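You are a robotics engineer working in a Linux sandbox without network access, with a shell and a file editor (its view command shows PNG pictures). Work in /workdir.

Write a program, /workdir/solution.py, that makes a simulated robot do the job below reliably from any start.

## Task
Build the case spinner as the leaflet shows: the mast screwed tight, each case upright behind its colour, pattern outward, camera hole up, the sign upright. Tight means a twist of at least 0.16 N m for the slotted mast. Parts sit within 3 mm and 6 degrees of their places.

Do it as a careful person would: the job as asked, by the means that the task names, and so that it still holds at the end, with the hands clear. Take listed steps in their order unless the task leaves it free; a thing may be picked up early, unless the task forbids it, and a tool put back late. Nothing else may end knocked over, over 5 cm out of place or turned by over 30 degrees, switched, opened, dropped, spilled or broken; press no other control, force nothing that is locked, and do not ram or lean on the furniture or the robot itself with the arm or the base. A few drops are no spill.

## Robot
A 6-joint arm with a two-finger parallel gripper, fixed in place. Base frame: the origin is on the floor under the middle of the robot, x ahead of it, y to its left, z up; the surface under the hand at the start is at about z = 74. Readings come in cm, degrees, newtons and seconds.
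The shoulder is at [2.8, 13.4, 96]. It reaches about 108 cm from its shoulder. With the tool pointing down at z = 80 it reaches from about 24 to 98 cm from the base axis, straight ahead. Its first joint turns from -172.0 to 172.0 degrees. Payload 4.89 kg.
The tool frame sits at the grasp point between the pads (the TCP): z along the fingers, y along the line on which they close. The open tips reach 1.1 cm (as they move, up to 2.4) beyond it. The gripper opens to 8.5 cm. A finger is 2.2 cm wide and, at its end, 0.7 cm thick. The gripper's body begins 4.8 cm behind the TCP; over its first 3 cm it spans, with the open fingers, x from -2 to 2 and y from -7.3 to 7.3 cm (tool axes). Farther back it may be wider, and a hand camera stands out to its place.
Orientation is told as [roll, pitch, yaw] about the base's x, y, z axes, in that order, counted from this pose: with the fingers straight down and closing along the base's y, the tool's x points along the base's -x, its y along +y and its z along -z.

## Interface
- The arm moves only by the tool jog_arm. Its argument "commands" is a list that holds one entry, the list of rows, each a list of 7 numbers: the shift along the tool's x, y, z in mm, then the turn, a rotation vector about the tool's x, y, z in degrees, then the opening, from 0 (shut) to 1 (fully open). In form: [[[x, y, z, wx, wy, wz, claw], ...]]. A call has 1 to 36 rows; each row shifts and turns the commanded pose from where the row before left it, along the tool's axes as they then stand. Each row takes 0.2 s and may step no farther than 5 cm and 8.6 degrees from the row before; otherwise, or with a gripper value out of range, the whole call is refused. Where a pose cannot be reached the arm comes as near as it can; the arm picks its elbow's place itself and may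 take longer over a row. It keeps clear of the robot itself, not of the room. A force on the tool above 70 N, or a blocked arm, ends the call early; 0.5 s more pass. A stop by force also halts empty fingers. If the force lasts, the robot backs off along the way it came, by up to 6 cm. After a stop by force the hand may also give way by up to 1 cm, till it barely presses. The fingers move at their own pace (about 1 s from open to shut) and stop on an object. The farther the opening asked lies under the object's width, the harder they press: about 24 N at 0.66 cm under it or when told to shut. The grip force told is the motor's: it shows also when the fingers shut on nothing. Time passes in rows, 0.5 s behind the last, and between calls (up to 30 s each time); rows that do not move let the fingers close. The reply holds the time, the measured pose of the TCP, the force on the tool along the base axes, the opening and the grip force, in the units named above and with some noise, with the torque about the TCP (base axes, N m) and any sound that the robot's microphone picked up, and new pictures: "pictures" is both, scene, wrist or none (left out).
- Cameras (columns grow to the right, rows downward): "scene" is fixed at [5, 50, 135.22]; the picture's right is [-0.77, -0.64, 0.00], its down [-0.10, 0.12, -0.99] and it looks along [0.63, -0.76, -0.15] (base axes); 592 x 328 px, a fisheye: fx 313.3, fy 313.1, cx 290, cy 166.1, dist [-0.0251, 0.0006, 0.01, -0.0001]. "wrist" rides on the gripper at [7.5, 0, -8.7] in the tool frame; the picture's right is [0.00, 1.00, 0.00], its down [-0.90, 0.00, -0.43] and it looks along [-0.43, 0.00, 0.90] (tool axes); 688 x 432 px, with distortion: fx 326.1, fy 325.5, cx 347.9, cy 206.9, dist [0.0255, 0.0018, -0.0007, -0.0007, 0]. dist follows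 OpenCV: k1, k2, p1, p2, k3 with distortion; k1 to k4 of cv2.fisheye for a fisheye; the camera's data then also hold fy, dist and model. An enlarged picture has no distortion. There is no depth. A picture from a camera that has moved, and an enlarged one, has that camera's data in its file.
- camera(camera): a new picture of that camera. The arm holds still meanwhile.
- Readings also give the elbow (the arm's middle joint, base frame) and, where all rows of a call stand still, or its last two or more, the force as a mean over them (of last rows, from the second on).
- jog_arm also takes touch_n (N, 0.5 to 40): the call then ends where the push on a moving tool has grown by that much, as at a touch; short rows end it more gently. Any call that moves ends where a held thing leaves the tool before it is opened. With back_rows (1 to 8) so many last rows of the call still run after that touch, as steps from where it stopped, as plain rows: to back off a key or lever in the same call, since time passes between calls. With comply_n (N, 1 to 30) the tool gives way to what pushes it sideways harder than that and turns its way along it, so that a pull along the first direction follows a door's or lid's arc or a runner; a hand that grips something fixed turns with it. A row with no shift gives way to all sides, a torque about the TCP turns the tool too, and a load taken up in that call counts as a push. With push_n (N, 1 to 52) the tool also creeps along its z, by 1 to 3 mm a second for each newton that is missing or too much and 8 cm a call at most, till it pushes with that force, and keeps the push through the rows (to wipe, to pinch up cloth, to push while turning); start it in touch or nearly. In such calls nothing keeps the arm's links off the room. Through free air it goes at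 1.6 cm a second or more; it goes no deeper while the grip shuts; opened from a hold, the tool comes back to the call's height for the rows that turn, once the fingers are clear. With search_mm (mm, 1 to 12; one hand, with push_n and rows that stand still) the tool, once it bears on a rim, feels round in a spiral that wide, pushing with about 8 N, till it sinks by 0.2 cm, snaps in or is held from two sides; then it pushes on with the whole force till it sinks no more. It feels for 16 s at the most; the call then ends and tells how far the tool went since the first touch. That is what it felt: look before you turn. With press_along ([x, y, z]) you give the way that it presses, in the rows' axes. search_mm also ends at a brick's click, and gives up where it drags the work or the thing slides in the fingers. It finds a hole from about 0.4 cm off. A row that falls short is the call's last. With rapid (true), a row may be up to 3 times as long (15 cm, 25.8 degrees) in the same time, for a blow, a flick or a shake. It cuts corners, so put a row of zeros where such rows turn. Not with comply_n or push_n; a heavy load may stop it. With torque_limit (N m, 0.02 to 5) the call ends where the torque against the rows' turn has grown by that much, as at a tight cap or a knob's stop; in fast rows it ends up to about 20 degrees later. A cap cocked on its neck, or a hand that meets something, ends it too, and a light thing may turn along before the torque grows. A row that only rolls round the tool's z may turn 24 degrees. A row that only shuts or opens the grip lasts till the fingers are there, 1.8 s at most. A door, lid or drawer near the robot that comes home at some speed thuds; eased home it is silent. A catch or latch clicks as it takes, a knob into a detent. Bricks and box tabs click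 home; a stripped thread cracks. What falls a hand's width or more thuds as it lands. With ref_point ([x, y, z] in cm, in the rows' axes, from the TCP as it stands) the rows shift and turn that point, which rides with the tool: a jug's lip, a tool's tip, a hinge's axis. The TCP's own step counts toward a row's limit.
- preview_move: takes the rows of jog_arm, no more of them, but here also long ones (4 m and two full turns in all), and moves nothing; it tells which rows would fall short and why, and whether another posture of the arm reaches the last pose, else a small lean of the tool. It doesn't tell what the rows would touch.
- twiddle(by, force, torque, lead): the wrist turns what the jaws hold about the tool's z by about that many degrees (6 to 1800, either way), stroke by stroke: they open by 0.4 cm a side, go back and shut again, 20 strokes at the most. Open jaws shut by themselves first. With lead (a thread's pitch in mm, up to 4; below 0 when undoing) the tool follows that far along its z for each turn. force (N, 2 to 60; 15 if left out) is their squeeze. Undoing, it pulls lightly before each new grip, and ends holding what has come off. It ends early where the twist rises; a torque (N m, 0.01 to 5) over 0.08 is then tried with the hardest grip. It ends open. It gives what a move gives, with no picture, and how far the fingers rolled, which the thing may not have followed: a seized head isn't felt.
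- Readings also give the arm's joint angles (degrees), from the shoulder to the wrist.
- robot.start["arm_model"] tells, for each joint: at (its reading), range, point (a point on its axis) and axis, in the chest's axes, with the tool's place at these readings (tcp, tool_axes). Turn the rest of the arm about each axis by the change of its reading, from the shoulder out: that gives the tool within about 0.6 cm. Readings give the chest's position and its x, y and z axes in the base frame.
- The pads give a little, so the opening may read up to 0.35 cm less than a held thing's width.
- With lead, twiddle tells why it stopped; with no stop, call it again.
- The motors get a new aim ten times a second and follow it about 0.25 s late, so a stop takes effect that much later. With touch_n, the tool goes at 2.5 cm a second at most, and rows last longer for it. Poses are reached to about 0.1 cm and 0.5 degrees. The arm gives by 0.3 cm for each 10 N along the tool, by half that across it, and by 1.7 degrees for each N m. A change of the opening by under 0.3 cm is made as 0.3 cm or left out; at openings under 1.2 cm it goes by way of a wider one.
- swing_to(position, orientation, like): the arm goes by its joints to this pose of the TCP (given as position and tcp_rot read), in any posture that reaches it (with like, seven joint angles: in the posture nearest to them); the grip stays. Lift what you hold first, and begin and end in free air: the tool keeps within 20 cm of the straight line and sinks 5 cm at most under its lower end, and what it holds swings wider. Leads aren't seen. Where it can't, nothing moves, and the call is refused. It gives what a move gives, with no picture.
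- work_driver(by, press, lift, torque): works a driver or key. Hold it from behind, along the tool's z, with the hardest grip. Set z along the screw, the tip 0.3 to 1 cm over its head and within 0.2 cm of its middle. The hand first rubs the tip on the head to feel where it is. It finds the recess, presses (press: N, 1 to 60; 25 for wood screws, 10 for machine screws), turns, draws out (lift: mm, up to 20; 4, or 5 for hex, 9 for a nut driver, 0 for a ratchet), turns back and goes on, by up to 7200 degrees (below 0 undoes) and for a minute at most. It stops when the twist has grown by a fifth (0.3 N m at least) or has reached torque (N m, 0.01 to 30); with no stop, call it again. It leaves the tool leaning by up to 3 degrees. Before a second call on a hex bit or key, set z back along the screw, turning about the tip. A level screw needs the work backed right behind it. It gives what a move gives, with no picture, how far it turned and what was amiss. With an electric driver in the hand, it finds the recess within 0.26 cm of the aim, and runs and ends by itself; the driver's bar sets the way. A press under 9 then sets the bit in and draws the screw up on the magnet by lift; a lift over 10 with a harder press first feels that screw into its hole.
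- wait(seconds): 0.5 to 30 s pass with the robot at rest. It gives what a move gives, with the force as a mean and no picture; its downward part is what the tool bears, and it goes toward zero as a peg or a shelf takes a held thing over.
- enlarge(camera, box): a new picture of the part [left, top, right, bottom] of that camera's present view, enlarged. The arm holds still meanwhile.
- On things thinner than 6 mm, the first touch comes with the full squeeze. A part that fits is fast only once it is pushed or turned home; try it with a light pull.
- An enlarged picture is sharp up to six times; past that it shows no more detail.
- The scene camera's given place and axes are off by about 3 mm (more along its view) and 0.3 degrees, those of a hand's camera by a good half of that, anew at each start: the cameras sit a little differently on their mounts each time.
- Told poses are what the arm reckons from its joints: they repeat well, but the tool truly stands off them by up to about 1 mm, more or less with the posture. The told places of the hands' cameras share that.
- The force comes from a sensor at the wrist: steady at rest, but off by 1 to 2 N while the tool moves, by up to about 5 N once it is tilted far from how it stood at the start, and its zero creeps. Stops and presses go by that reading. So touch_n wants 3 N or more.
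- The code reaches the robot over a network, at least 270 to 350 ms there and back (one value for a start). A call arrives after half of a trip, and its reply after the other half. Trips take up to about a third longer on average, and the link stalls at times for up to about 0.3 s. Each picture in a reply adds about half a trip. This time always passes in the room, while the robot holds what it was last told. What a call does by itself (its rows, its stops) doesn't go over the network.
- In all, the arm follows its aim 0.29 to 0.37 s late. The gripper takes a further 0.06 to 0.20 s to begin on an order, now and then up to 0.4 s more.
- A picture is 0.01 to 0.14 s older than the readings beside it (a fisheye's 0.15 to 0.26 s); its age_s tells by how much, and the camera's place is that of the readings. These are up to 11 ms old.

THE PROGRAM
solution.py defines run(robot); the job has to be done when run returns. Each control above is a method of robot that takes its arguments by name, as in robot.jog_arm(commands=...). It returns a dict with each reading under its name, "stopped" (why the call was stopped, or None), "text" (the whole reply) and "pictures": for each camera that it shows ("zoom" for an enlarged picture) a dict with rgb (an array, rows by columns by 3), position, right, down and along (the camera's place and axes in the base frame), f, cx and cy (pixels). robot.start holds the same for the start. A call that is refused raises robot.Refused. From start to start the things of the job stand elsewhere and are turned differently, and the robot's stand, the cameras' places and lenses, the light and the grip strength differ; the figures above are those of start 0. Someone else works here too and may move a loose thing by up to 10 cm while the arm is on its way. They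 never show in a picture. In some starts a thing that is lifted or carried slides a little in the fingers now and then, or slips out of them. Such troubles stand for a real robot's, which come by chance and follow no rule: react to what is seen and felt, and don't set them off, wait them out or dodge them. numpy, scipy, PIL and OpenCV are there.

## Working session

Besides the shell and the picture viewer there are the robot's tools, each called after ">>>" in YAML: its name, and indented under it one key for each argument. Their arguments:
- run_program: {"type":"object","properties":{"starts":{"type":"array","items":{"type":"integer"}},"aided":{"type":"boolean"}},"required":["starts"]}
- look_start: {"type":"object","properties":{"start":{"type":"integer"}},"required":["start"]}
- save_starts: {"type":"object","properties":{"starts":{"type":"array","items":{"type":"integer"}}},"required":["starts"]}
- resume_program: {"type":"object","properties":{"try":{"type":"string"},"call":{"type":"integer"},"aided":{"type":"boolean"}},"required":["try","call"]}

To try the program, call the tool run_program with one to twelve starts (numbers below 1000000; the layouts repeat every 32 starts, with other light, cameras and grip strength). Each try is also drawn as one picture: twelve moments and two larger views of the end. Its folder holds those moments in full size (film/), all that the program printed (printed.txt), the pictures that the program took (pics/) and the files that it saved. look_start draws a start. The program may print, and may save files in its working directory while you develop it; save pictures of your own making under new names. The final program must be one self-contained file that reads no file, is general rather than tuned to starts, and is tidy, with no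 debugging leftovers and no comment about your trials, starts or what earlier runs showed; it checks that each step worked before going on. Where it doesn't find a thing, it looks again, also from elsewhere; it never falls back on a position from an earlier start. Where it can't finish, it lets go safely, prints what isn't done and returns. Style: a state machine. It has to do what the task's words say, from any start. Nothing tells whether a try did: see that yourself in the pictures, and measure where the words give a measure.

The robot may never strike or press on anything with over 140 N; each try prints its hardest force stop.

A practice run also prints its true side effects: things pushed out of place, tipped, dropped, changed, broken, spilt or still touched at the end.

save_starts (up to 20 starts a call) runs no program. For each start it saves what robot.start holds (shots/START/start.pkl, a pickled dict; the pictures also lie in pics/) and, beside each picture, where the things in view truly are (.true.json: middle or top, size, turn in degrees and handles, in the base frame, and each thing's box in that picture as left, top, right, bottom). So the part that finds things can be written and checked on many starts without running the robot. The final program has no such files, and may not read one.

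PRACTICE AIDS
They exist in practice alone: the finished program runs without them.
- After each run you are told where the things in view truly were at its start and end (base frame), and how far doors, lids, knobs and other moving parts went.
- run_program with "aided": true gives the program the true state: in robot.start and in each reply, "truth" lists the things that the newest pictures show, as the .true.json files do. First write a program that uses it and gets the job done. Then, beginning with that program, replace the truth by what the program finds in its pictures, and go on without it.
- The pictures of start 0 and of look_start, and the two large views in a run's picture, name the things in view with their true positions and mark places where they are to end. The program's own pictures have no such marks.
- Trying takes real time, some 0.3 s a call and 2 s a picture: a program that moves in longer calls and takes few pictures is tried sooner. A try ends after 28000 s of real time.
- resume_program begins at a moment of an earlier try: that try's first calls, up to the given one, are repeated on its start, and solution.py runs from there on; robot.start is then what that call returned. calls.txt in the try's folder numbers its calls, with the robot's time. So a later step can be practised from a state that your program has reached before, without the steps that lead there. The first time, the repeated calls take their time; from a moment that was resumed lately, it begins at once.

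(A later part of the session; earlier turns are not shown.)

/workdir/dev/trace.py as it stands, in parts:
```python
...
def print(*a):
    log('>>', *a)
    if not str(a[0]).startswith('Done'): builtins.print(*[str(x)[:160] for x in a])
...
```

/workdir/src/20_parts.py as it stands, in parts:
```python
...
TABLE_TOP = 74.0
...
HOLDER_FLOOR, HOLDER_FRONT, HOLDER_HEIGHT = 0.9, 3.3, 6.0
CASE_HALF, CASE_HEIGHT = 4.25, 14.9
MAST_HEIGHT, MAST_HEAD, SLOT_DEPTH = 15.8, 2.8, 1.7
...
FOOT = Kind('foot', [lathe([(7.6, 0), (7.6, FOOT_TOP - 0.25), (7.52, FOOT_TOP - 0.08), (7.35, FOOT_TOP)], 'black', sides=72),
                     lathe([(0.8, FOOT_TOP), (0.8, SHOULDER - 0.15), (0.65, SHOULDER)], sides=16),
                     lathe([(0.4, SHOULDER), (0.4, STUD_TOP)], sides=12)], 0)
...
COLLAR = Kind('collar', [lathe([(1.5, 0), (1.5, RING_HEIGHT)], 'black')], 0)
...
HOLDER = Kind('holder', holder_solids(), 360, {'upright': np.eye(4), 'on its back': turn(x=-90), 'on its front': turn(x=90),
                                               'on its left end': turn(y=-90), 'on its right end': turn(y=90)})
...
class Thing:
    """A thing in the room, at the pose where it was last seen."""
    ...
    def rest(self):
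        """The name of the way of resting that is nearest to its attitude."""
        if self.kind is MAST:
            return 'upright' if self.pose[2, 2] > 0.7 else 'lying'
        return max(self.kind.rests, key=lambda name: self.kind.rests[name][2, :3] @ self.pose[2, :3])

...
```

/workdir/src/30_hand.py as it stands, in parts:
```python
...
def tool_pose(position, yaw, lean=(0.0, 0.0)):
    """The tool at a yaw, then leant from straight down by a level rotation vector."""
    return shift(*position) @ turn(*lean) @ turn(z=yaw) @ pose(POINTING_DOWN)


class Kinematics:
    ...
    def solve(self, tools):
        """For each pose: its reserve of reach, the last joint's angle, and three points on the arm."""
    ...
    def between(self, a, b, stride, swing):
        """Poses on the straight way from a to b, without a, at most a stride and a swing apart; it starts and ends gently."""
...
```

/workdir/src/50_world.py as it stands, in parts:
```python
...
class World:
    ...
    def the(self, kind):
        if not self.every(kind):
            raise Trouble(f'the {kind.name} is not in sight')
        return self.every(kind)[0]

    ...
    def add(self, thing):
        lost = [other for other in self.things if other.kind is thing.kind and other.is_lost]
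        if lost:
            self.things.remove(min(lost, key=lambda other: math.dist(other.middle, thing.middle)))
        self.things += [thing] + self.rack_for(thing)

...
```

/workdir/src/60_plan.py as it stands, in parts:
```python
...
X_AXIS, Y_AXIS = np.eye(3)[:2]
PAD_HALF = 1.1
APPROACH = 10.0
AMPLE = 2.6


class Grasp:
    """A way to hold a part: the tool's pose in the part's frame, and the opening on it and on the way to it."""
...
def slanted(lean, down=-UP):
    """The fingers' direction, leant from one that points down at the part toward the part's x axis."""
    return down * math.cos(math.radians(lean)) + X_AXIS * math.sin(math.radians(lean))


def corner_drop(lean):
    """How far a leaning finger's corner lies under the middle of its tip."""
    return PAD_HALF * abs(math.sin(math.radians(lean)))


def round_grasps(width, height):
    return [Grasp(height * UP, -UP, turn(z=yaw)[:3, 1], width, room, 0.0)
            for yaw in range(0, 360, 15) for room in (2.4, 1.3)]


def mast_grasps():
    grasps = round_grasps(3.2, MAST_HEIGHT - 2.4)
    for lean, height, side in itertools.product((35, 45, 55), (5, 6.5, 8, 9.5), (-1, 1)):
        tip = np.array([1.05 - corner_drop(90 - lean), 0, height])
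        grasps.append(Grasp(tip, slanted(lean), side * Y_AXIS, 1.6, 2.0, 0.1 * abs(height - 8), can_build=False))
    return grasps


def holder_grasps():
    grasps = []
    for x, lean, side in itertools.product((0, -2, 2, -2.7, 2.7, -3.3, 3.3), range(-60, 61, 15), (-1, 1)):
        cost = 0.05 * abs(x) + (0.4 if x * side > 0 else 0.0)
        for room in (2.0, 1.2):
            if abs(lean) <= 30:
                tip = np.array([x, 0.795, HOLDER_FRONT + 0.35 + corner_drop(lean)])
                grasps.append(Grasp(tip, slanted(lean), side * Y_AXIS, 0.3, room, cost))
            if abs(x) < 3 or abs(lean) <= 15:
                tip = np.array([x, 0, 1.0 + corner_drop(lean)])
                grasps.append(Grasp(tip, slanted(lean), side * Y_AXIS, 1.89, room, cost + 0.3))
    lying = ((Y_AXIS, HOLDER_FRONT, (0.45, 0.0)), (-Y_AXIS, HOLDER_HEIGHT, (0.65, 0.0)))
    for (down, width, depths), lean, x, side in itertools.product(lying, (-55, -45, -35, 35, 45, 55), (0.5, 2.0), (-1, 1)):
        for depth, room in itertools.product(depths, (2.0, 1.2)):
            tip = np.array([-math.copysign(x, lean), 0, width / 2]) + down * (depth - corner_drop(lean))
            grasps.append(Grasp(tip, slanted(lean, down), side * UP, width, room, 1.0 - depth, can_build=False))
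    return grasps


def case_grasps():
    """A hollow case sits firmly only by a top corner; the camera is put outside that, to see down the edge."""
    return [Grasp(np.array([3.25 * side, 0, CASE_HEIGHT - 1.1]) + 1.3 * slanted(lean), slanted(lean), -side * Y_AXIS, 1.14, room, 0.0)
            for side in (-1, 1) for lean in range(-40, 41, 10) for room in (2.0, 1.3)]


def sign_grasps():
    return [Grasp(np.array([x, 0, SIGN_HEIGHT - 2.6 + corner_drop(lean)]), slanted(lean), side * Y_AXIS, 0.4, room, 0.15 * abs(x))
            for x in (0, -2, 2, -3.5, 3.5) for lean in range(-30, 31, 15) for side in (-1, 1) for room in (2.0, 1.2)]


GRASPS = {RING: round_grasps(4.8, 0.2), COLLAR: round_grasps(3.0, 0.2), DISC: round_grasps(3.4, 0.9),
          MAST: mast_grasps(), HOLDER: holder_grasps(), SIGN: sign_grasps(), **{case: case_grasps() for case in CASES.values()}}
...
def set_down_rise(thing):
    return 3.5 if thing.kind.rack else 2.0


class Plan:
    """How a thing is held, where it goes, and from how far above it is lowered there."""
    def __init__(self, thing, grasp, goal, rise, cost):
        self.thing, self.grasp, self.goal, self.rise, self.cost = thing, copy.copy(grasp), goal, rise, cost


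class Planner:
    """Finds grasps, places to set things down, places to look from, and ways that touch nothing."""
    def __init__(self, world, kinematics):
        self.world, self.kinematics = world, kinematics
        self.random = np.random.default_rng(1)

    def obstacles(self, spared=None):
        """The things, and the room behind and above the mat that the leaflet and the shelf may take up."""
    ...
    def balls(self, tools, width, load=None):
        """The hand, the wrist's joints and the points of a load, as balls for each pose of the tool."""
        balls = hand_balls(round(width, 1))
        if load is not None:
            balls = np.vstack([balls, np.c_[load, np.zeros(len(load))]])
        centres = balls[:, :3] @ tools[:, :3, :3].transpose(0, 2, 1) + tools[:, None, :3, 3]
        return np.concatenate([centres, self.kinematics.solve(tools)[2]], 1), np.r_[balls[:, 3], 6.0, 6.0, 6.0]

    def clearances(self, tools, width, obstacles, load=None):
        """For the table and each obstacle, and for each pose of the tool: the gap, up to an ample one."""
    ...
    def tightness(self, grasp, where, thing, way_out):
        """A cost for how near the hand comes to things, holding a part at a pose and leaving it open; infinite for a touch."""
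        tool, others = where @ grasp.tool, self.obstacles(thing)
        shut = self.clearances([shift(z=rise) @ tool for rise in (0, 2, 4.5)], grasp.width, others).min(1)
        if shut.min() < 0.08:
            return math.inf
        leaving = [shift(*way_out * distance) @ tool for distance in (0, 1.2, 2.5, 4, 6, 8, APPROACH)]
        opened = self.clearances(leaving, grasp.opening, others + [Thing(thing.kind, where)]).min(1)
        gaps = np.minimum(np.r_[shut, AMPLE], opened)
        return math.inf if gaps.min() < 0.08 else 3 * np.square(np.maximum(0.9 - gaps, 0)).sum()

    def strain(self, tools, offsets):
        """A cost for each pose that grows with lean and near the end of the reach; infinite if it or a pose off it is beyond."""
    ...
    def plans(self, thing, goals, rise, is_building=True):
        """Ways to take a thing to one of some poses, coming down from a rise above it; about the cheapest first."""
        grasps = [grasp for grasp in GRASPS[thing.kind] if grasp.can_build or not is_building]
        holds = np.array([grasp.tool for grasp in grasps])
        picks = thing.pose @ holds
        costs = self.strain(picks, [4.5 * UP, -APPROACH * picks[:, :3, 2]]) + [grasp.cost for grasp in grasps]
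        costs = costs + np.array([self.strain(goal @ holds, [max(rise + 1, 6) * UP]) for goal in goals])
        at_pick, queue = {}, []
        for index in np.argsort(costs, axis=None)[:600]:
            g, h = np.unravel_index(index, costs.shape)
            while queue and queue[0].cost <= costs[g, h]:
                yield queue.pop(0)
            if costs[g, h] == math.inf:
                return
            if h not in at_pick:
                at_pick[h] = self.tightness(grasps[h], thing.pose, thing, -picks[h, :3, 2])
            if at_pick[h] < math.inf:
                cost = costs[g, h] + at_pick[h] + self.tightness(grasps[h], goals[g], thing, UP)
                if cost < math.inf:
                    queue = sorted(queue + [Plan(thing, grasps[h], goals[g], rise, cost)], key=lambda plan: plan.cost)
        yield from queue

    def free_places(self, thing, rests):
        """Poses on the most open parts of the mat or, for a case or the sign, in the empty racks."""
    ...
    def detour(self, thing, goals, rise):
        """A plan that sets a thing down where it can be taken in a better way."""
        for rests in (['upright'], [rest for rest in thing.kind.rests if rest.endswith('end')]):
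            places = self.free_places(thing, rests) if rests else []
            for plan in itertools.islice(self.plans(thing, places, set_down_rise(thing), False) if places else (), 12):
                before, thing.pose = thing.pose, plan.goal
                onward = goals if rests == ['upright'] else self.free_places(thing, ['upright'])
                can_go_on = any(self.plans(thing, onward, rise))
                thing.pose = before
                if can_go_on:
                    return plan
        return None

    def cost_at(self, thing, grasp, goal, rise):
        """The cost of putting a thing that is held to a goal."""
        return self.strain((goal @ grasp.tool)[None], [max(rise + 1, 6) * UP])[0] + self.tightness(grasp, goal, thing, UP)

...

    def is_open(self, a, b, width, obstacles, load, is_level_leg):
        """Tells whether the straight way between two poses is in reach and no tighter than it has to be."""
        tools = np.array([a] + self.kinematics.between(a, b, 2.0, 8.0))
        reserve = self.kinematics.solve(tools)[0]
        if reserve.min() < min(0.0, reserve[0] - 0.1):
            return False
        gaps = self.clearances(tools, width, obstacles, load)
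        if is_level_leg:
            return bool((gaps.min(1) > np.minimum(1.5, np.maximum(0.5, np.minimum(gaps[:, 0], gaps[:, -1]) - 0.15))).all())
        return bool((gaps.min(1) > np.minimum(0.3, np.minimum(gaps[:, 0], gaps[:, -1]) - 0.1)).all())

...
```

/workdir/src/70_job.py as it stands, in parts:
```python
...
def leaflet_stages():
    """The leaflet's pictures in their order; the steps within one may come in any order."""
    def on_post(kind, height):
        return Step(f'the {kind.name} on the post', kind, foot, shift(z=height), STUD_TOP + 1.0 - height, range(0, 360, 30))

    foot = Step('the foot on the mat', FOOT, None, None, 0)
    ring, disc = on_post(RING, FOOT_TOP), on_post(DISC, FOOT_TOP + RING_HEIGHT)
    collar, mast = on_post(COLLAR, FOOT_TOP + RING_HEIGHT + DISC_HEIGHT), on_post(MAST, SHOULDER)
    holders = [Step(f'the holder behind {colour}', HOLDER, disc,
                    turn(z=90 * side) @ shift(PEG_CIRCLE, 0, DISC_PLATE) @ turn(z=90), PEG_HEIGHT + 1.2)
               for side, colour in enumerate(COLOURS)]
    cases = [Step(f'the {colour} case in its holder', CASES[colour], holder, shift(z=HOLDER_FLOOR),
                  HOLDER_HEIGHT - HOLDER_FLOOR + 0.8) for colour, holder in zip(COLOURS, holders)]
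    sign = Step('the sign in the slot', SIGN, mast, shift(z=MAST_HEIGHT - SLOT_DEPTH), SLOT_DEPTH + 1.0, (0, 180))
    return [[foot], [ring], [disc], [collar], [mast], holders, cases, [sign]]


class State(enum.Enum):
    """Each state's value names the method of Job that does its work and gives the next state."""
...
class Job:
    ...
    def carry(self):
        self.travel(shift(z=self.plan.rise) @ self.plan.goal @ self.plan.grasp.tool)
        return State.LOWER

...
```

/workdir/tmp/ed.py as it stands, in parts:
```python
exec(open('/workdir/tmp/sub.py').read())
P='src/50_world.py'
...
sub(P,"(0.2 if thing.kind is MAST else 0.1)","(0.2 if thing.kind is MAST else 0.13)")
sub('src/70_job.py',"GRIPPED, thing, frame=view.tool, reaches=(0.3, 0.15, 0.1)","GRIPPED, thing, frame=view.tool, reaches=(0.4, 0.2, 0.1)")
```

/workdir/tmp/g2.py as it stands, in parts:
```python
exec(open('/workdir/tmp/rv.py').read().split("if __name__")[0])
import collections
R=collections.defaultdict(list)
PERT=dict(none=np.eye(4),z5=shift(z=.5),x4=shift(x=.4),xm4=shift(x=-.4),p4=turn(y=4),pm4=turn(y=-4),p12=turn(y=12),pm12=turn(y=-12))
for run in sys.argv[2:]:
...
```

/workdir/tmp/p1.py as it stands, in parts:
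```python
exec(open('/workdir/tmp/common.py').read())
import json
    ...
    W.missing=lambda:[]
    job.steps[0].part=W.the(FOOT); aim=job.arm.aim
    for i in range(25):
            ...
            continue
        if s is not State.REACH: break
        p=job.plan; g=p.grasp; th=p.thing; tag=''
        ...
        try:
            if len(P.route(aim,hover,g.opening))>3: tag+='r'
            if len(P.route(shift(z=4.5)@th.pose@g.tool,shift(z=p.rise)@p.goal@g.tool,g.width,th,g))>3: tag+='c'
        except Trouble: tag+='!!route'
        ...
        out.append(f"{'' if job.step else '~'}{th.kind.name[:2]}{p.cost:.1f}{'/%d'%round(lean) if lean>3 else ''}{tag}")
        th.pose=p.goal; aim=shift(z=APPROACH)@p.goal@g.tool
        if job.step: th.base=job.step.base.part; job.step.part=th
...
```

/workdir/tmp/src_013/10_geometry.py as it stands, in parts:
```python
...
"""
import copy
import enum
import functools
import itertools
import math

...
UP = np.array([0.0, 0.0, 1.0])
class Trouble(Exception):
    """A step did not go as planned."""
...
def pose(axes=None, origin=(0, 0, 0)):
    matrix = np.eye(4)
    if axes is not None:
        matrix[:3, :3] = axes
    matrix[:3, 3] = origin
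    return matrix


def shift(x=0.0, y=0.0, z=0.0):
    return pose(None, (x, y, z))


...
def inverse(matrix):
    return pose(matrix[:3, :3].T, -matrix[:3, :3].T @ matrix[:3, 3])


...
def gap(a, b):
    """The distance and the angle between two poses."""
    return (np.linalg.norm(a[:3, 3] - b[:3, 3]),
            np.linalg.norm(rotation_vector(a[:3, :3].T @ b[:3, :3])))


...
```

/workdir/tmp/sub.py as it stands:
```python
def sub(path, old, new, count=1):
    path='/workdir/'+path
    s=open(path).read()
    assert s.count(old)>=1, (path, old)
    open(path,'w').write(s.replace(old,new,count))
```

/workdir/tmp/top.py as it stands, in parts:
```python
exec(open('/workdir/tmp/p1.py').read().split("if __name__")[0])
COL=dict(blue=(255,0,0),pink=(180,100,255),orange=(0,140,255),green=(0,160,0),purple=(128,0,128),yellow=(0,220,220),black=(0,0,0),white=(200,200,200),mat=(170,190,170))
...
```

```bash
cd /workdir && cp -r src tmp/src_014 && cat > tmp/e.py <<'E'
exec(open('/workdir/tmp/sub.py').read())
P='src/60_plan.py'
sub(P,'''APPROACH = 10.0
AMPLE = 2.6
''','''APPROACH, RETREAT = 10.0, 6.0
SAG = 2.3       # how far a part may slide down in the fingers unseen
AMPLE = 2.6
''')
sub(P,'''    grasps = round_grasps(3.2, MAST_HEIGHT - 2.4)
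    for lean, height, side in itertools.product((35, 45, 55), (5, 6.5, 8, 9.5), (-1, 1)):
        tip = np.array([1.05 - corner_drop(90 - lean), 0, height])
''','''    grasps = round_grasps(3.2, MAST_HEIGHT - 3.3)
    for lean, height, side in itertools.product((35, 45, 55, 75, 90, 105, 120), (3.7, 5, 6.5, 8, 9.5, 11), (-1, 1)):
        tip = np.array([1.05 - corner_drop(90 - lean), 0, height])
''')
sub(P,'''                tip = np.array([x, 0, 1.0 + corner_drop(lean)])''','''                tip = np.array([x, 0, 0.7 + corner_drop(lean)])''')
sub(P,'''    for (down, width, depths), lean, x, side in itertools.product(lying, (-55, -45, -35, 35, 45, 55), (0.5, 2.0), (-1, 1)):
        for depth, room in itertools.product(depths, (2.0, 1.2)):
            tip = np.array([-math.copysign(x, lean), 0, width / 2]) + down * (depth - corner_drop(lean))
''','''    for (down, width, depths), lean, x, side in itertools.product(lying, (0, 20, 35, 45, 55), (0.5, 2.0), (-1, 1)):
        for depth, room, end in itertools.product(depths, (2.0, 1.2), (-1, 1)):
            tip = np.array([-end * x, 0, width / 2]) + down * (depth - corner_drop(lean))
''')
sub(P,'''grasps.append(Grasp(tip, slanted(lean, down), side * UP, width''','''grasps.append(Grasp(tip, slanted(end * lean, down), side * UP, width''')
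sub(P,'''CASE_HEIGHT - 1.1]) + 1.3 * slanted(lean)''','''CASE_HEIGHT - 1.1]) + 2.2 * slanted(lean)''')
sub(P,'''SIGN_HEIGHT - 2.6 + corner_drop(lean)''','''SIGN_HEIGHT - 3.4 + corner_drop(lean)''')
sub(P,'''DISC: round_grasps(3.4, 0.9)''','''DISC: round_grasps(3.4, 0.7)''')
sub(P,'''        self.thing, self.grasp, self.goal, self.rise, self.cost = thing, copy.copy(grasp), goal, rise, cost
''','''        self.thing, self.goal, self.rise, self.cost = thing, goal, rise, cost
        self.chosen, self.grasp = grasp, copy.copy(grasp)   # the second follows how the thing truly sits in the hand
''')
sub(P,'''        self.random = np.random.default_rng(1)
''','''        self.random = np.random.default_rng(1)
        self.failures = collections.Counter()   # of grasps
''')
sub('src/10_geometry.py','import copy\n','import collections\nimport copy\n')
sub(P,'''            balls = np.vstack([balls, np.c_[load, np.zeros(len(load))]])
        centres = balls[:, :3] @ tools[:, :3, :3].transpose(0, 2, 1) + tools[:, None, :3, 3]
''','''            balls = np.vstack([balls, np.c_[load, np.zeros(len(load))], np.c_[load, np.zeros(len(load))]])
        centres = balls[:, :3] @ tools[:, :3, :3].transpose(0, 2, 1) + tools[:, None, :3, 3]
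        if load is not None:
            centres[:, -len(load):, 2] -= SAG
''')
sub(P,'''"""The hand, the wrist's joints and the points of a load, as balls''','''"""The hand, the wrist's joints and the points of a load, slid or not, as balls''')
sub(P,'''[4.5 * UP, -APPROACH * picks[:, :3, 2]]) + [grasp.cost for grasp in grasps]
        costs = costs + np.array([self.strain(goal @ holds, [max(rise + 1, 6) * UP]) for goal in goals])
''','''[LIFT * UP, -APPROACH * picks[:, :3, 2]])
        costs += [grasp.cost + 0.5 * self.failures[grasp] for grasp in grasps]
        costs = costs + np.array([self.strain(goal @ holds, [max(rise + SAG, RETREAT) * UP]) for goal in goals])
''')
sub(P,'APPROACH, RETREAT = 10.0, 6.0','APPROACH, LIFT, RETREAT = 10.0, 5.0, 6.0')
sub(P,'for rise in (0, 2, 4.5)]','for rise in (0, 2, LIFT)]')
sub(P,'[max(rise + 1, 6) * UP])[0]','[max(rise + SAG, RETREAT) * UP])[0]')
sub(P,'''        for rests in (['upright'], [rest for rest in thing.kind.rests if rest.endswith('end')]):
            places = self.free_places(thing, rests) if rests else []
            for plan in itertools.islice(self.plans(thing, places, set_down_rise(thing), False) if places else (), 12):
                before, thing.pose = thing.pose, plan.goal
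                onward = goals if rests == ['upright'] else self.free_places(thing, ['upright'])
                can_go_on = any(self.plans(thing, onward, rise))
                thing.pose = before
                if can_go_on:
                    return plan
        return None
''','''        ladder = [['upright'], [rest for rest in thing.kind.rests if rest.endswith('end')], [thing.rest]]
        is_building = True
        for rests in filter(None, ladder):
            places = self.free_places(thing, rests)
            for plan in itertools.islice(self.plans(thing, places, set_down_rise(thing), False), 12):
                before, thing.pose = thing.pose, plan.goal
                can_go_on = any(self.plans(thing, goals, rise, is_building))
                thing.pose = before
                if can_go_on:
                    return plan
            goals, rise, is_building = places, set_down_rise(thing), False
        return None
''')
sub(P,'''"""A plan that sets a thing down where it can be taken in a better way."""''','''"""A plan that sets a thing down, upright if it can, where it can be taken on to the next better rest."""''')
sub(P,'''costs = costs + np.array([self.strain(goal @ holds, [max(rise + SAG, RETREAT) * UP]) for goal in goals])''',
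'''costs = costs + np.reshape([self.strain(goal @ holds, [max(rise + SAG, RETREAT) * UP]) for goal in goals], (-1, len(costs)))''')
s=open('/workdir/'+P).read()
s=s[:s.index('    def is_open(')]+'''    def is_open(self, a, b, width, obstacles, load):
        """Tells whether the straight way between two poses is in reach and no tighter than it has to be."""
        tools = np.array([a] + self.kinematics.between(a, b, 2.0, 8.0))
        reserve = self.kinematics.solve(tools)[0]
        if reserve.min() < min(0.0, reserve[0] - 0.1):
            return False
        gaps = self.clearances(tools, width, obstacles, load)
        at_ends = np.minimum(gaps[:, 0], gaps[:, -1])
        is_plumb = np.abs(a - b)[:2].max() < 1e-3
        return bool((gaps.min(1) > (np.minimum(0.3, at_ends - 0.1) if is_plumb else np.clip(at_ends - 0.15, 0.5, 1.5))).all())

    def route(self, start, goal, width, held=None, grasp=None):
        """Waypoints that lead up from a pose, across above the loose things, and down to another pose."""
        obstacles, load = self.obstacles(held), None if held is None else carry(inverse(grasp.tool), held.kind.body)
        is_open = functools.partial(self.is_open, width=width, obstacles=obstacles, load=load)
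        depth = max(tool[2, 3] - (centres[0, :, 2] - radii).min()
                    for tool in (start, goal) for centres, radii in [self.balls(tool[None], width, load)])
        is_short = math.dist(start[:2, 3], goal[:2, 3]) < 4 and gap(start, goal)[1] < 15
        lowest = max(start[2, 3], goal[2, 3]) if is_short else TABLE_TOP + (7 if held else 9) + depth
        for rise in range(0, 24, 3):
            first, last = (shift(z=max(0.0, lowest + rise - tool[2, 3])) @ tool for tool in (start, goal))
            if is_open(first, last) and is_open(start, first) and is_open(last, goal):
                return [first, last, goal]
        way = self.way_round(start, goal, is_open, lambda tool: self.clearances([tool], width, obstacles, load).min() > 1.2)
        waypoints, here = [], 0
        while here < len(way) - 1:
            here = next(there for there in range(len(way) - 1, here, -1) if there == here + 1 or is_open(way[here], way[there]))
            waypoints.append(way[here])
        return waypoints

    def way_round(self, start, goal, is_open, is_roomy):
        """Grows ways from both ends, first straight up and then by steps at random, until two of them can be joined."""
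        trees = [[[end]] + [[end, above] for above in (shift(z=rise) @ end for rise in (1.5, 3, 6, 9)) if is_open(end, above)]
                 for end in (start, goal)]
        for attempt in range(2000):
            ways, others = trees[attempt % 2], trees[1 - attempt % 2]
            way = ways[self.random.integers(len(ways))]
            step = self.random.normal((-1, 0, 1, 0, 0, 0), (4, 4, 3, 8, 8, 25)) * self.random.uniform(0.4, 1.6)
            attitude = self.kinematics.attitude(way[-1]) + step[3:]
            tool = tool_pose(way[-1][:3, 3] + step[:3], attitude[2], attitude[:2])
            if self.kinematics.reserve(tool) > 0.5 and is_roomy(tool) and is_open(way[-1], tool):
                ways.append(way + [tool])
                for other in (min(others, key=lambda other: np.dot(gap(other[-1], tool), (1, 0.15))), others[-1]):
                    if is_open(tool, other[-1]):
                        joined = ways[-1] + other[::-1]
                        return joined[::-1] if attempt % 2 else joined
        raise Trouble('no free way was found')
'''
open('/workdir/'+P,'w').write(s)
sub('src/70_job.py','HOLDER_HEIGHT - HOLDER_FLOOR + 0.8)','HOLDER_FRONT - HOLDER_FLOOR + 1.5)')
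sub('tmp/p1.py','''P.route(shift(z=4.5)@th.pose@g.tool,shift(z=p.rise)@p.goal@g.tool,g.width,th,g))>3''','''P.route(shift(z=LIFT)@th.pose@g.tool,shift(z=p.rise+SAG)@p.goal@shift(y=-1.3*bool(job.step and job.step.base.kind is HOLDER))@g.tool,g.width,th,g))!=3''')
sub('tmp/p1.py','g.opening))>3','g.opening))!=3')
sub('tmp/p1.py','aim=shift(z=APPROACH)@p.goal','aim=shift(z=RETREAT)@p.goal')
E
python tmp/e.py && (OMP_NUM_THREADS=1 python tmp/p1.py 2 3f 26 29 27 15f > tmp/o1.txt &  OMP_NUM_THREADS=1 python tmp/p1.py 9 16 25 2f 29f 27f > tmp/o2.txt; wait); cat tmp/o1.txt tmp/o2.txt | cut -c1-330
```

```text
2 14s ri3.2 di0.4 co3.4 ~ma4.4/55 ma0.0 ho1.2/15 ho1.4/15 ho2.4/15 ~ho3.9/55 ho3.4/30 pi0.6/10 or0.8/10 gr1.0c bl1.6/10 si0.4
3f 23s ri3.2 di0.5 co3.2 ~ma2.0/17 ~ma3.5/55 ma0.0 ho1.3/15 ho1.3/15 ho2.3/15 ho2.5/15 pi0.6/10 gr0.8/10 bl1.0 or1.1 si0.2
26 38s ri3.2 di0.4 co3.3 ~ma1.9!!route ~ma3.2/55 ma0.0 ho1.1/15 ho1.3/15 ho2.3/15 ho2.5/15 gr0.5/10 pi0.7/10 bl1.1 or1.1 si0.2
29 18s ri3.2 di0.4 co3.4 ~ma1.8/17 ~ma3.2/55 ma0.0 ho1.2/15 ho1.4/15 ho1.8/15 ~ho2.9/55 ~ho1.9/45 ho2.2/15 or0.7/10 pi0.8/10 bl0.8/10c gr1.1 si0.2
27 11s ri3.2 di0.4 co3.3 ma0.0 ho1.3/15 ho1.5/15 !!there is no way to put the holder behind pink or0.7/10 pi0.7/10 gr0.8/10 bl1.3c si0.5
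15f 27s ri3.2 di0.4 co3.3 ma0.0 ho1.3/15 ho1.2/15 ho2.4/15 ~ho2.9/45!!route ho3.4/30 pi0.6/10 or0.8/10 gr1.0c bl1.6/10c si0.4
9 23s ri3.2 di0.4 co4.7 ma0.0 ho1.2/15 ho1.4/15 ho1.6/15 ho2.5/15c pi0.7/10 gr1.0/10 or2.6/10c ~bl1.9/40c bl1.7c si0.5
16 20s ri3.2 di0.4 co3.4 ma0.0 ho1.1/15 ho1.3/15 ho2.4/15 ho2.4/15 gr0.7/10 pi1.1 or2.3/10c ~bl1.9/40c bl1.9 si0.5
25 16s ri3.3 di0.4 co3.3 ma0.0 ho1.0/15 ho1.4/15 ho2.1/15c ho2.3/15 gr0.7/10 pi1.1c or2.3/10c ~bl1.9/40c bl1.9 si0.5
2f 24s ri3.2 di0.4 co3.4 ~ma3.4 ~ma4.8/55 ma0.0 ho1.2/15 ho1.4/15 ho2.4/15 ~ho3.6/45!!route ~ho2.0/45 ho2.2/15 pi0.6/10 or0.8/10 gr1.0c bl1.6/10c si0.2
29f 16s ri3.2 di0.4 co3.4 ~ma4.1/55 ma0.0 ho1.2/15 ho1.4/15 ho1.8/15 ~ho2.5/45 ho3.6/30 or0.7/10 pi0.8/10 bl0.8/10c gr1.1 si0.3
27f 11s ri3.2 di0.4 co3.3 ma0.0 ho1.3/15 ho1.5/15 ~ho4.6/55 ho3.3/30 !!there is no way to put the holder behind green or0.7/10 pi0.7/10 gr0.8/10 bl1.3c si0.5
```

```bash
cd /workdir && cat > tmp/q.py <<'E'
exec(open('/workdir/tmp/p1.py').read().split("if __name__")[0])
_r=Planner.route
def route(s,start,goal,width,held=None,grasp=None):
    try: return _r(s,start,goal,width,held,grasp)
    except Trouble:
        K=s.kinematics; obs=s.obstacles(held); load=None if held is None else carry(inverse(grasp.tool), held.kind.body)
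        print('FAIL',held and held.kind.name,start[:3,3],K.attitude(start),K.reserve(start).round(1),'->',goal[:3,3],K.attitude(goal),K.reserve(goal).round(1))
        for e in (start,goal):
            g=s.clearances([shift(z=z)@e for z in (0,1.5,3,6,9)],width,obs,load)
            print('FAIL  ',[(o and o.kind.name,r) for o,r in zip([None]+obs,g) if r.min()<1.3])
        raise
Planner.route=route
_d=Planner.detour
def detour(s,thing,goals,rise):
    r=_d(s,thing,goals,rise)
    if r is None:
        G=GRASPS[thing.kind]; picks=thing.pose@np.array([g.tool for g in G]); c=s.strain(picks,[LIFT*UP,-APPROACH*picks[:,:3,2]])
        ok=[i for i in range(len(G)) if c[i]<99]; ok2=[i for i in ok if s.tightness(G[i],thing.pose,thing,-picks[i,:3,2])<99]
        print('FAIL detour',thing.middle,thing.rest,len(ok),len(ok2),[len(list(itertools.islice(s.plans(thing,s.free_places(thing,[r]),2,False),12))) for r in thing.kind.rests])
        i=min(ok,key=lambda i:c[i]+G[i].cost); obs=s.obstacles(thing)+[thing]
        print('FAIL',[(o and o.kind.name,r) for o,r in zip([None]+obs,s.clearances([picks[i]],G[i].opening,obs)) if r.min()<.5])
    return r
Planner.detour=detour
exec('if 1:'+open('/workdir/tmp/p1.py').read().split("if __name__=='__main__':")[1])
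E
(OMP_NUM_THREADS=1 python tmp/q.py 26 27 > tmp/o1.txt &  OMP_NUM_THREADS=1 python tmp/q.py 2f 27f > tmp/o2.txt; wait); grep -h FAIL tmp/o1.txt tmp/o2.txt | cut -c1-400
```

```text
FAIL mast [69.19 -0.69 82.72] [ -1.56  -1.56 -45.  ] 18.0 -> [55.84 43.27 82.02] [ 1.1  -1.91 30.  ] 18.0
FAIL   [('pink case', array([0.43, 0.38, 0.33, 0.22, 0.2 ])), ('rack', array([0.62, 1.98, 2.6 , 2.6 , 2.6 ])), ('disc', array([0.81, 2.02, 2.6 , 2.6 , 2.6 ]))]
FAIL   []
FAIL detour [45.   5.9 74.9] on its back 160 76 [0, 0, 0, 0, 0]
FAIL [('mat', array([-0.05])), ('holder', array([0.5]))]
FAIL detour [45.8 -9.8 74.9] on its back 160 76 [0, 0, 0, 0, 6]
FAIL [('mat', array([-0.05])), ('holder', array([0.5]))]
FAIL detour [45.   5.9 74.9] on its back 160 76 [0, 0, 0, 0, 0]
FAIL [('mat', array([-0.05])), ('holder', array([0.5]))]
FAIL detour [45.8 -9.8 74.9] on its back 160 76 [0, 0, 0, 0, 6]
FAIL [('mat', array([-0.05])), ('holder', array([0.5]))]
FAIL None [79.5   9.15 89.65] [-15.   0. -90.] 14.9 -> [ 53.59 -19.7   83.47] [ 44.83  -3.92 -95.  ] 14.2
FAIL   [('mast', array([ 0.38,  0.07,  0.07, -0.03,  1.03]))]
FAIL   []
FAIL detour [45.8 -9.8 74.9] on its front 160 72 [0, 0, 0, 0, 0]
FAIL [('mat', array([0.07]))]
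```

```bash
cd /workdir && cat > tmp/e.py <<'E'
exec(open('/workdir/tmp/sub.py').read())
P='src/60_plan.py'
sub(P,'''        at_pick, queue = {}, []
        for index in np.argsort(costs, axis=None)[:600]:
            g, h = np.unravel_index(index, costs.shape)
            while queue and queue[0].cost <= costs[g, h]:
                yield queue.pop(0)
            if costs[g, h] == math.inf:
                return
            if h not in at_pick:
                at_pick[h] = self.tightness(grasps[h], thing.pose, thing, -picks[h, :3, 2])
            if at_pick[h] < math.inf:
                cost = costs[g, h] + at_pick[h] + self.tightness(grasps[h], goals[g], thing, UP)
                if cost < math.inf:
                    queue = sorted(queue + [Plan(thing, grasps[h], goals[g], rise, cost)], key=lambda plan: plan.cost)
        yield from queue
''','''        at_pick = functools.cache(lambda h: self.tightness(grasps[h], thing.pose, thing, -picks[h, :3, 2]))
        queue = sorted((cost, 0, g, h) for (g, h), cost in np.ndenumerate(costs) if cost < math.inf)
        tried = 0
        while queue:
            cost, known, g, h = heapq.heappop(queue)
            if known == 2:
                yield Plan(thing, grasps[h], goals[g], rise, cost)
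            elif known == 0 or tried < 400:
                cost += self.tightness(grasps[h], goals[g], thing, UP) if known else at_pick(h)
                tried += known
                if cost < math.inf:
                    heapq.heappush(queue, (cost, known + 1, g, h))
''')
sub(P,'''coming down from a rise above it; about the cheapest first."""''','''coming down from a rise above it; the cheapest first.

        The costs of tightness at both ends are slow to find, so they are added only as a way comes up in the queue.
        """''')
sub('src/10_geometry.py','import itertools\n','import heapq\nimport itertools\n')
sub(P,'''        at_ends = np.minimum(gaps[:, 0], gaps[:, -1])
        is_plumb = np.abs(a - b)[:2].max() < 1e-3
        return bool((gaps.min(1) > (np.minimum(0.3, at_ends - 0.1) if is_plumb else np.clip(at_ends - 0.15, 0.5, 1.5))).all())
''','''        if np.abs(a - b)[:2].max() < 1e-3:
            return bool((gaps.min(1) > np.minimum(0.3, gaps[:, 0] - 0.1)).all())
        return bool((gaps[:, 1:].min(1) > np.clip(gaps[:, [0, -1]].min(1) - 0.15, 0.5, 1.5)).all())
''')
sub(P,'''"""Tells whether the straight way between two poses is in reach and no tighter than it has to be."""''','''"""Tells whether the straight way from a to b is in reach and no tighter than it has to be; least, if it is plumb."""''')
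sub(P,'is_open(start, first) and is_open(last, goal)','is_open(start, first) and is_open(goal, last)')
sub(P,'''    return [Grasp(np.array([3.25 * side, 0, CASE_HEIGHT - 1.1]) + 2.2 * slanted(lean), slanted(lean), -side * Y_AXIS, 1.14, room, 0.0)
            for side in (-1, 1) for lean in range(-40, 41, 10) for room in (2.0, 1.3)]
''','''    return [Grasp(np.array([3.25 * side, 0, CASE_HEIGHT - 1.1]) + depth * slanted(lean), slanted(lean), -side * Y_AXIS, 1.14, room, 2.2 - depth)
            for side in (-1, 1) for lean in range(-40, 41, 10) for depth in (2.2, 1.3) for room in (2.0, 1.3)]
''')
sub('tmp/p1.py','P.route(aim,hover,g.opening)','P.route(aim,hover,min(g.opening,prev))')
sub('tmp/p1.py','aim=job.arm.aim','aim=job.arm.aim; prev=8.5')
sub('tmp/p1.py','th.pose=p.goal; aim','prev=g.opening; th.pose=p.goal; aim')
sub('tmp/p1.py',"if s is not State.REACH: break","if s is State.SEARCH: W.add(Thing(COLLAR,W.the(FOOT).pose@shift(-5,13))); continue\n        if s is not State.REACH: break")
E
python tmp/e.py && (OMP_NUM_THREADS=1 python tmp/p1.py 26 26f 27 15f 20 28 28f > tmp/o1.txt &  OMP_NUM_THREADS=1 python tmp/p1.py 9 16 2f 27f 21 21f 3 > tmp/o2.txt; wait); cat tmp/o1.txt tmp/o2.txt | cut -c1-330
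```

```text
26 16s ri3.2 di0.4 co3.3 ~ma1.8/17 ~ma3.2/55 ma0.0 ho1.1/15 ho1.3/15 ho2.3/15 ho2.5/15 gr0.5/10 pi0.7/10 bl1.1 or1.1 si0.2
26f 14s ri3.2 di0.4 co3.3 ~ma3.7/55 ma0.0 ho1.1/15 ho1.3/15 ho2.3/15 ho2.5/15 gr0.5/10 pi0.7/10 bl1.1 or1.1 si0.3
27 10s ri3.2 di0.4 co3.3 ma0.0 ho1.3/15 ho1.5/15 ~ho3.0/55 ~ho2.0/45 ho2.1/15 ~ho3.7/45 ~ho1.9/45 ho2.3/15 or0.7/10 pi0.7/10 gr0.8/10 bl1.3 si0.5
15f 12s ri3.2 di0.4 co3.3 ma0.0 ho1.3/15 ho1.2/15 ho2.4/15 ~ho2.4/35 ho3.4/30 pi0.6/10 or0.8/10 gr1.0c bl1.6/10c si0.4
20 18s missing collar ri3.2 di0.4 co3.1 ma0.0 ho1.3/15 ho1.3/15 ho2.4/15 ho2.5/15 gr0.5/10 pi0.9/10c or3.4/20 ~bl2.3/40c bl1.7 si0.5
28 11s ri3.2 di0.4 co3.3 ~ma5.2/55 ma0.0r ho1.3/15 ho1.5/15 ho2.4/15 ~ho2.4/35 ho3.5/30 or0.7/10 pi0.7/10 gr0.8/10c bl2.7/10r si0.5
28f 14s ri3.2 di0.4 co3.3 ~ma2.1/13 ~ma4.9/55 ma0.0 ho1.3/15 ho1.5/15 ho2.4/15 ~ho2.6/55 ho3.4/30 or0.7/10 pi0.7/10 gr0.8/10c bl2.7/10r si0.2
9 14s ri3.2 di0.4 co4.7 ma0.0 ho1.2/15 ho1.4/15 ho1.6/15 ho2.5/15c pi0.7/10 gr1.0/10 or2.6/10 bl5.2/30 si0.5
16 15s ri3.2 di0.4 co3.4 ma0.0 ho1.1/15 ho1.3/15 ho2.4/15 ho2.4/15 gr0.7/10 pi1.1c or2.3/10 bl5.5/30 si0.5
2f 13s ri3.2 di0.4 co3.4 ~ma3.4 ~ma4.8/55 ma0.0 ho1.2/15 ho1.4/15 ho2.4/15 ~ho2.5/55 ~ho2.0/45 ho2.2/15 pi0.6/10 or0.8/10 gr1.0c bl1.6/10 si0.2
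27f 9s ri3.2 di0.4 co3.3 ma0.0 ho1.3/15 ho1.5/15 ~ho2.9/35 ho3.3/30 ~ho3.7/45 ho3.5/30 or0.7/10 pi0.7/10 gr0.8/10 bl1.3 si0.5
21 13s ri3.2 di0.4 co3.3 ~ma5.8/55 ma0.0 ho1.1/15 ho1.4/15 ho1.8/15 ho2.4/15 gr0.5/10 pi0.7/10 bl1.1 or1.1 si0.2
21f 11s ri3.2 di0.4 co3.3 ~ma3.4/45 ma0.0 ho1.1/15 ho1.4/15 ho1.8/15 ho2.4/15 gr0.5/10 pi0.7/10 bl1.1 or1.1 si0.3
3 16s ri3.2 di0.5 co3.2 ~ma3.8/55 ma0.0 ho1.3/15 ho1.3/15 ho2.3/15 ho2.5/15 pi0.6/10 gr0.8/10 bl1.0 or1.1 si0.3
```

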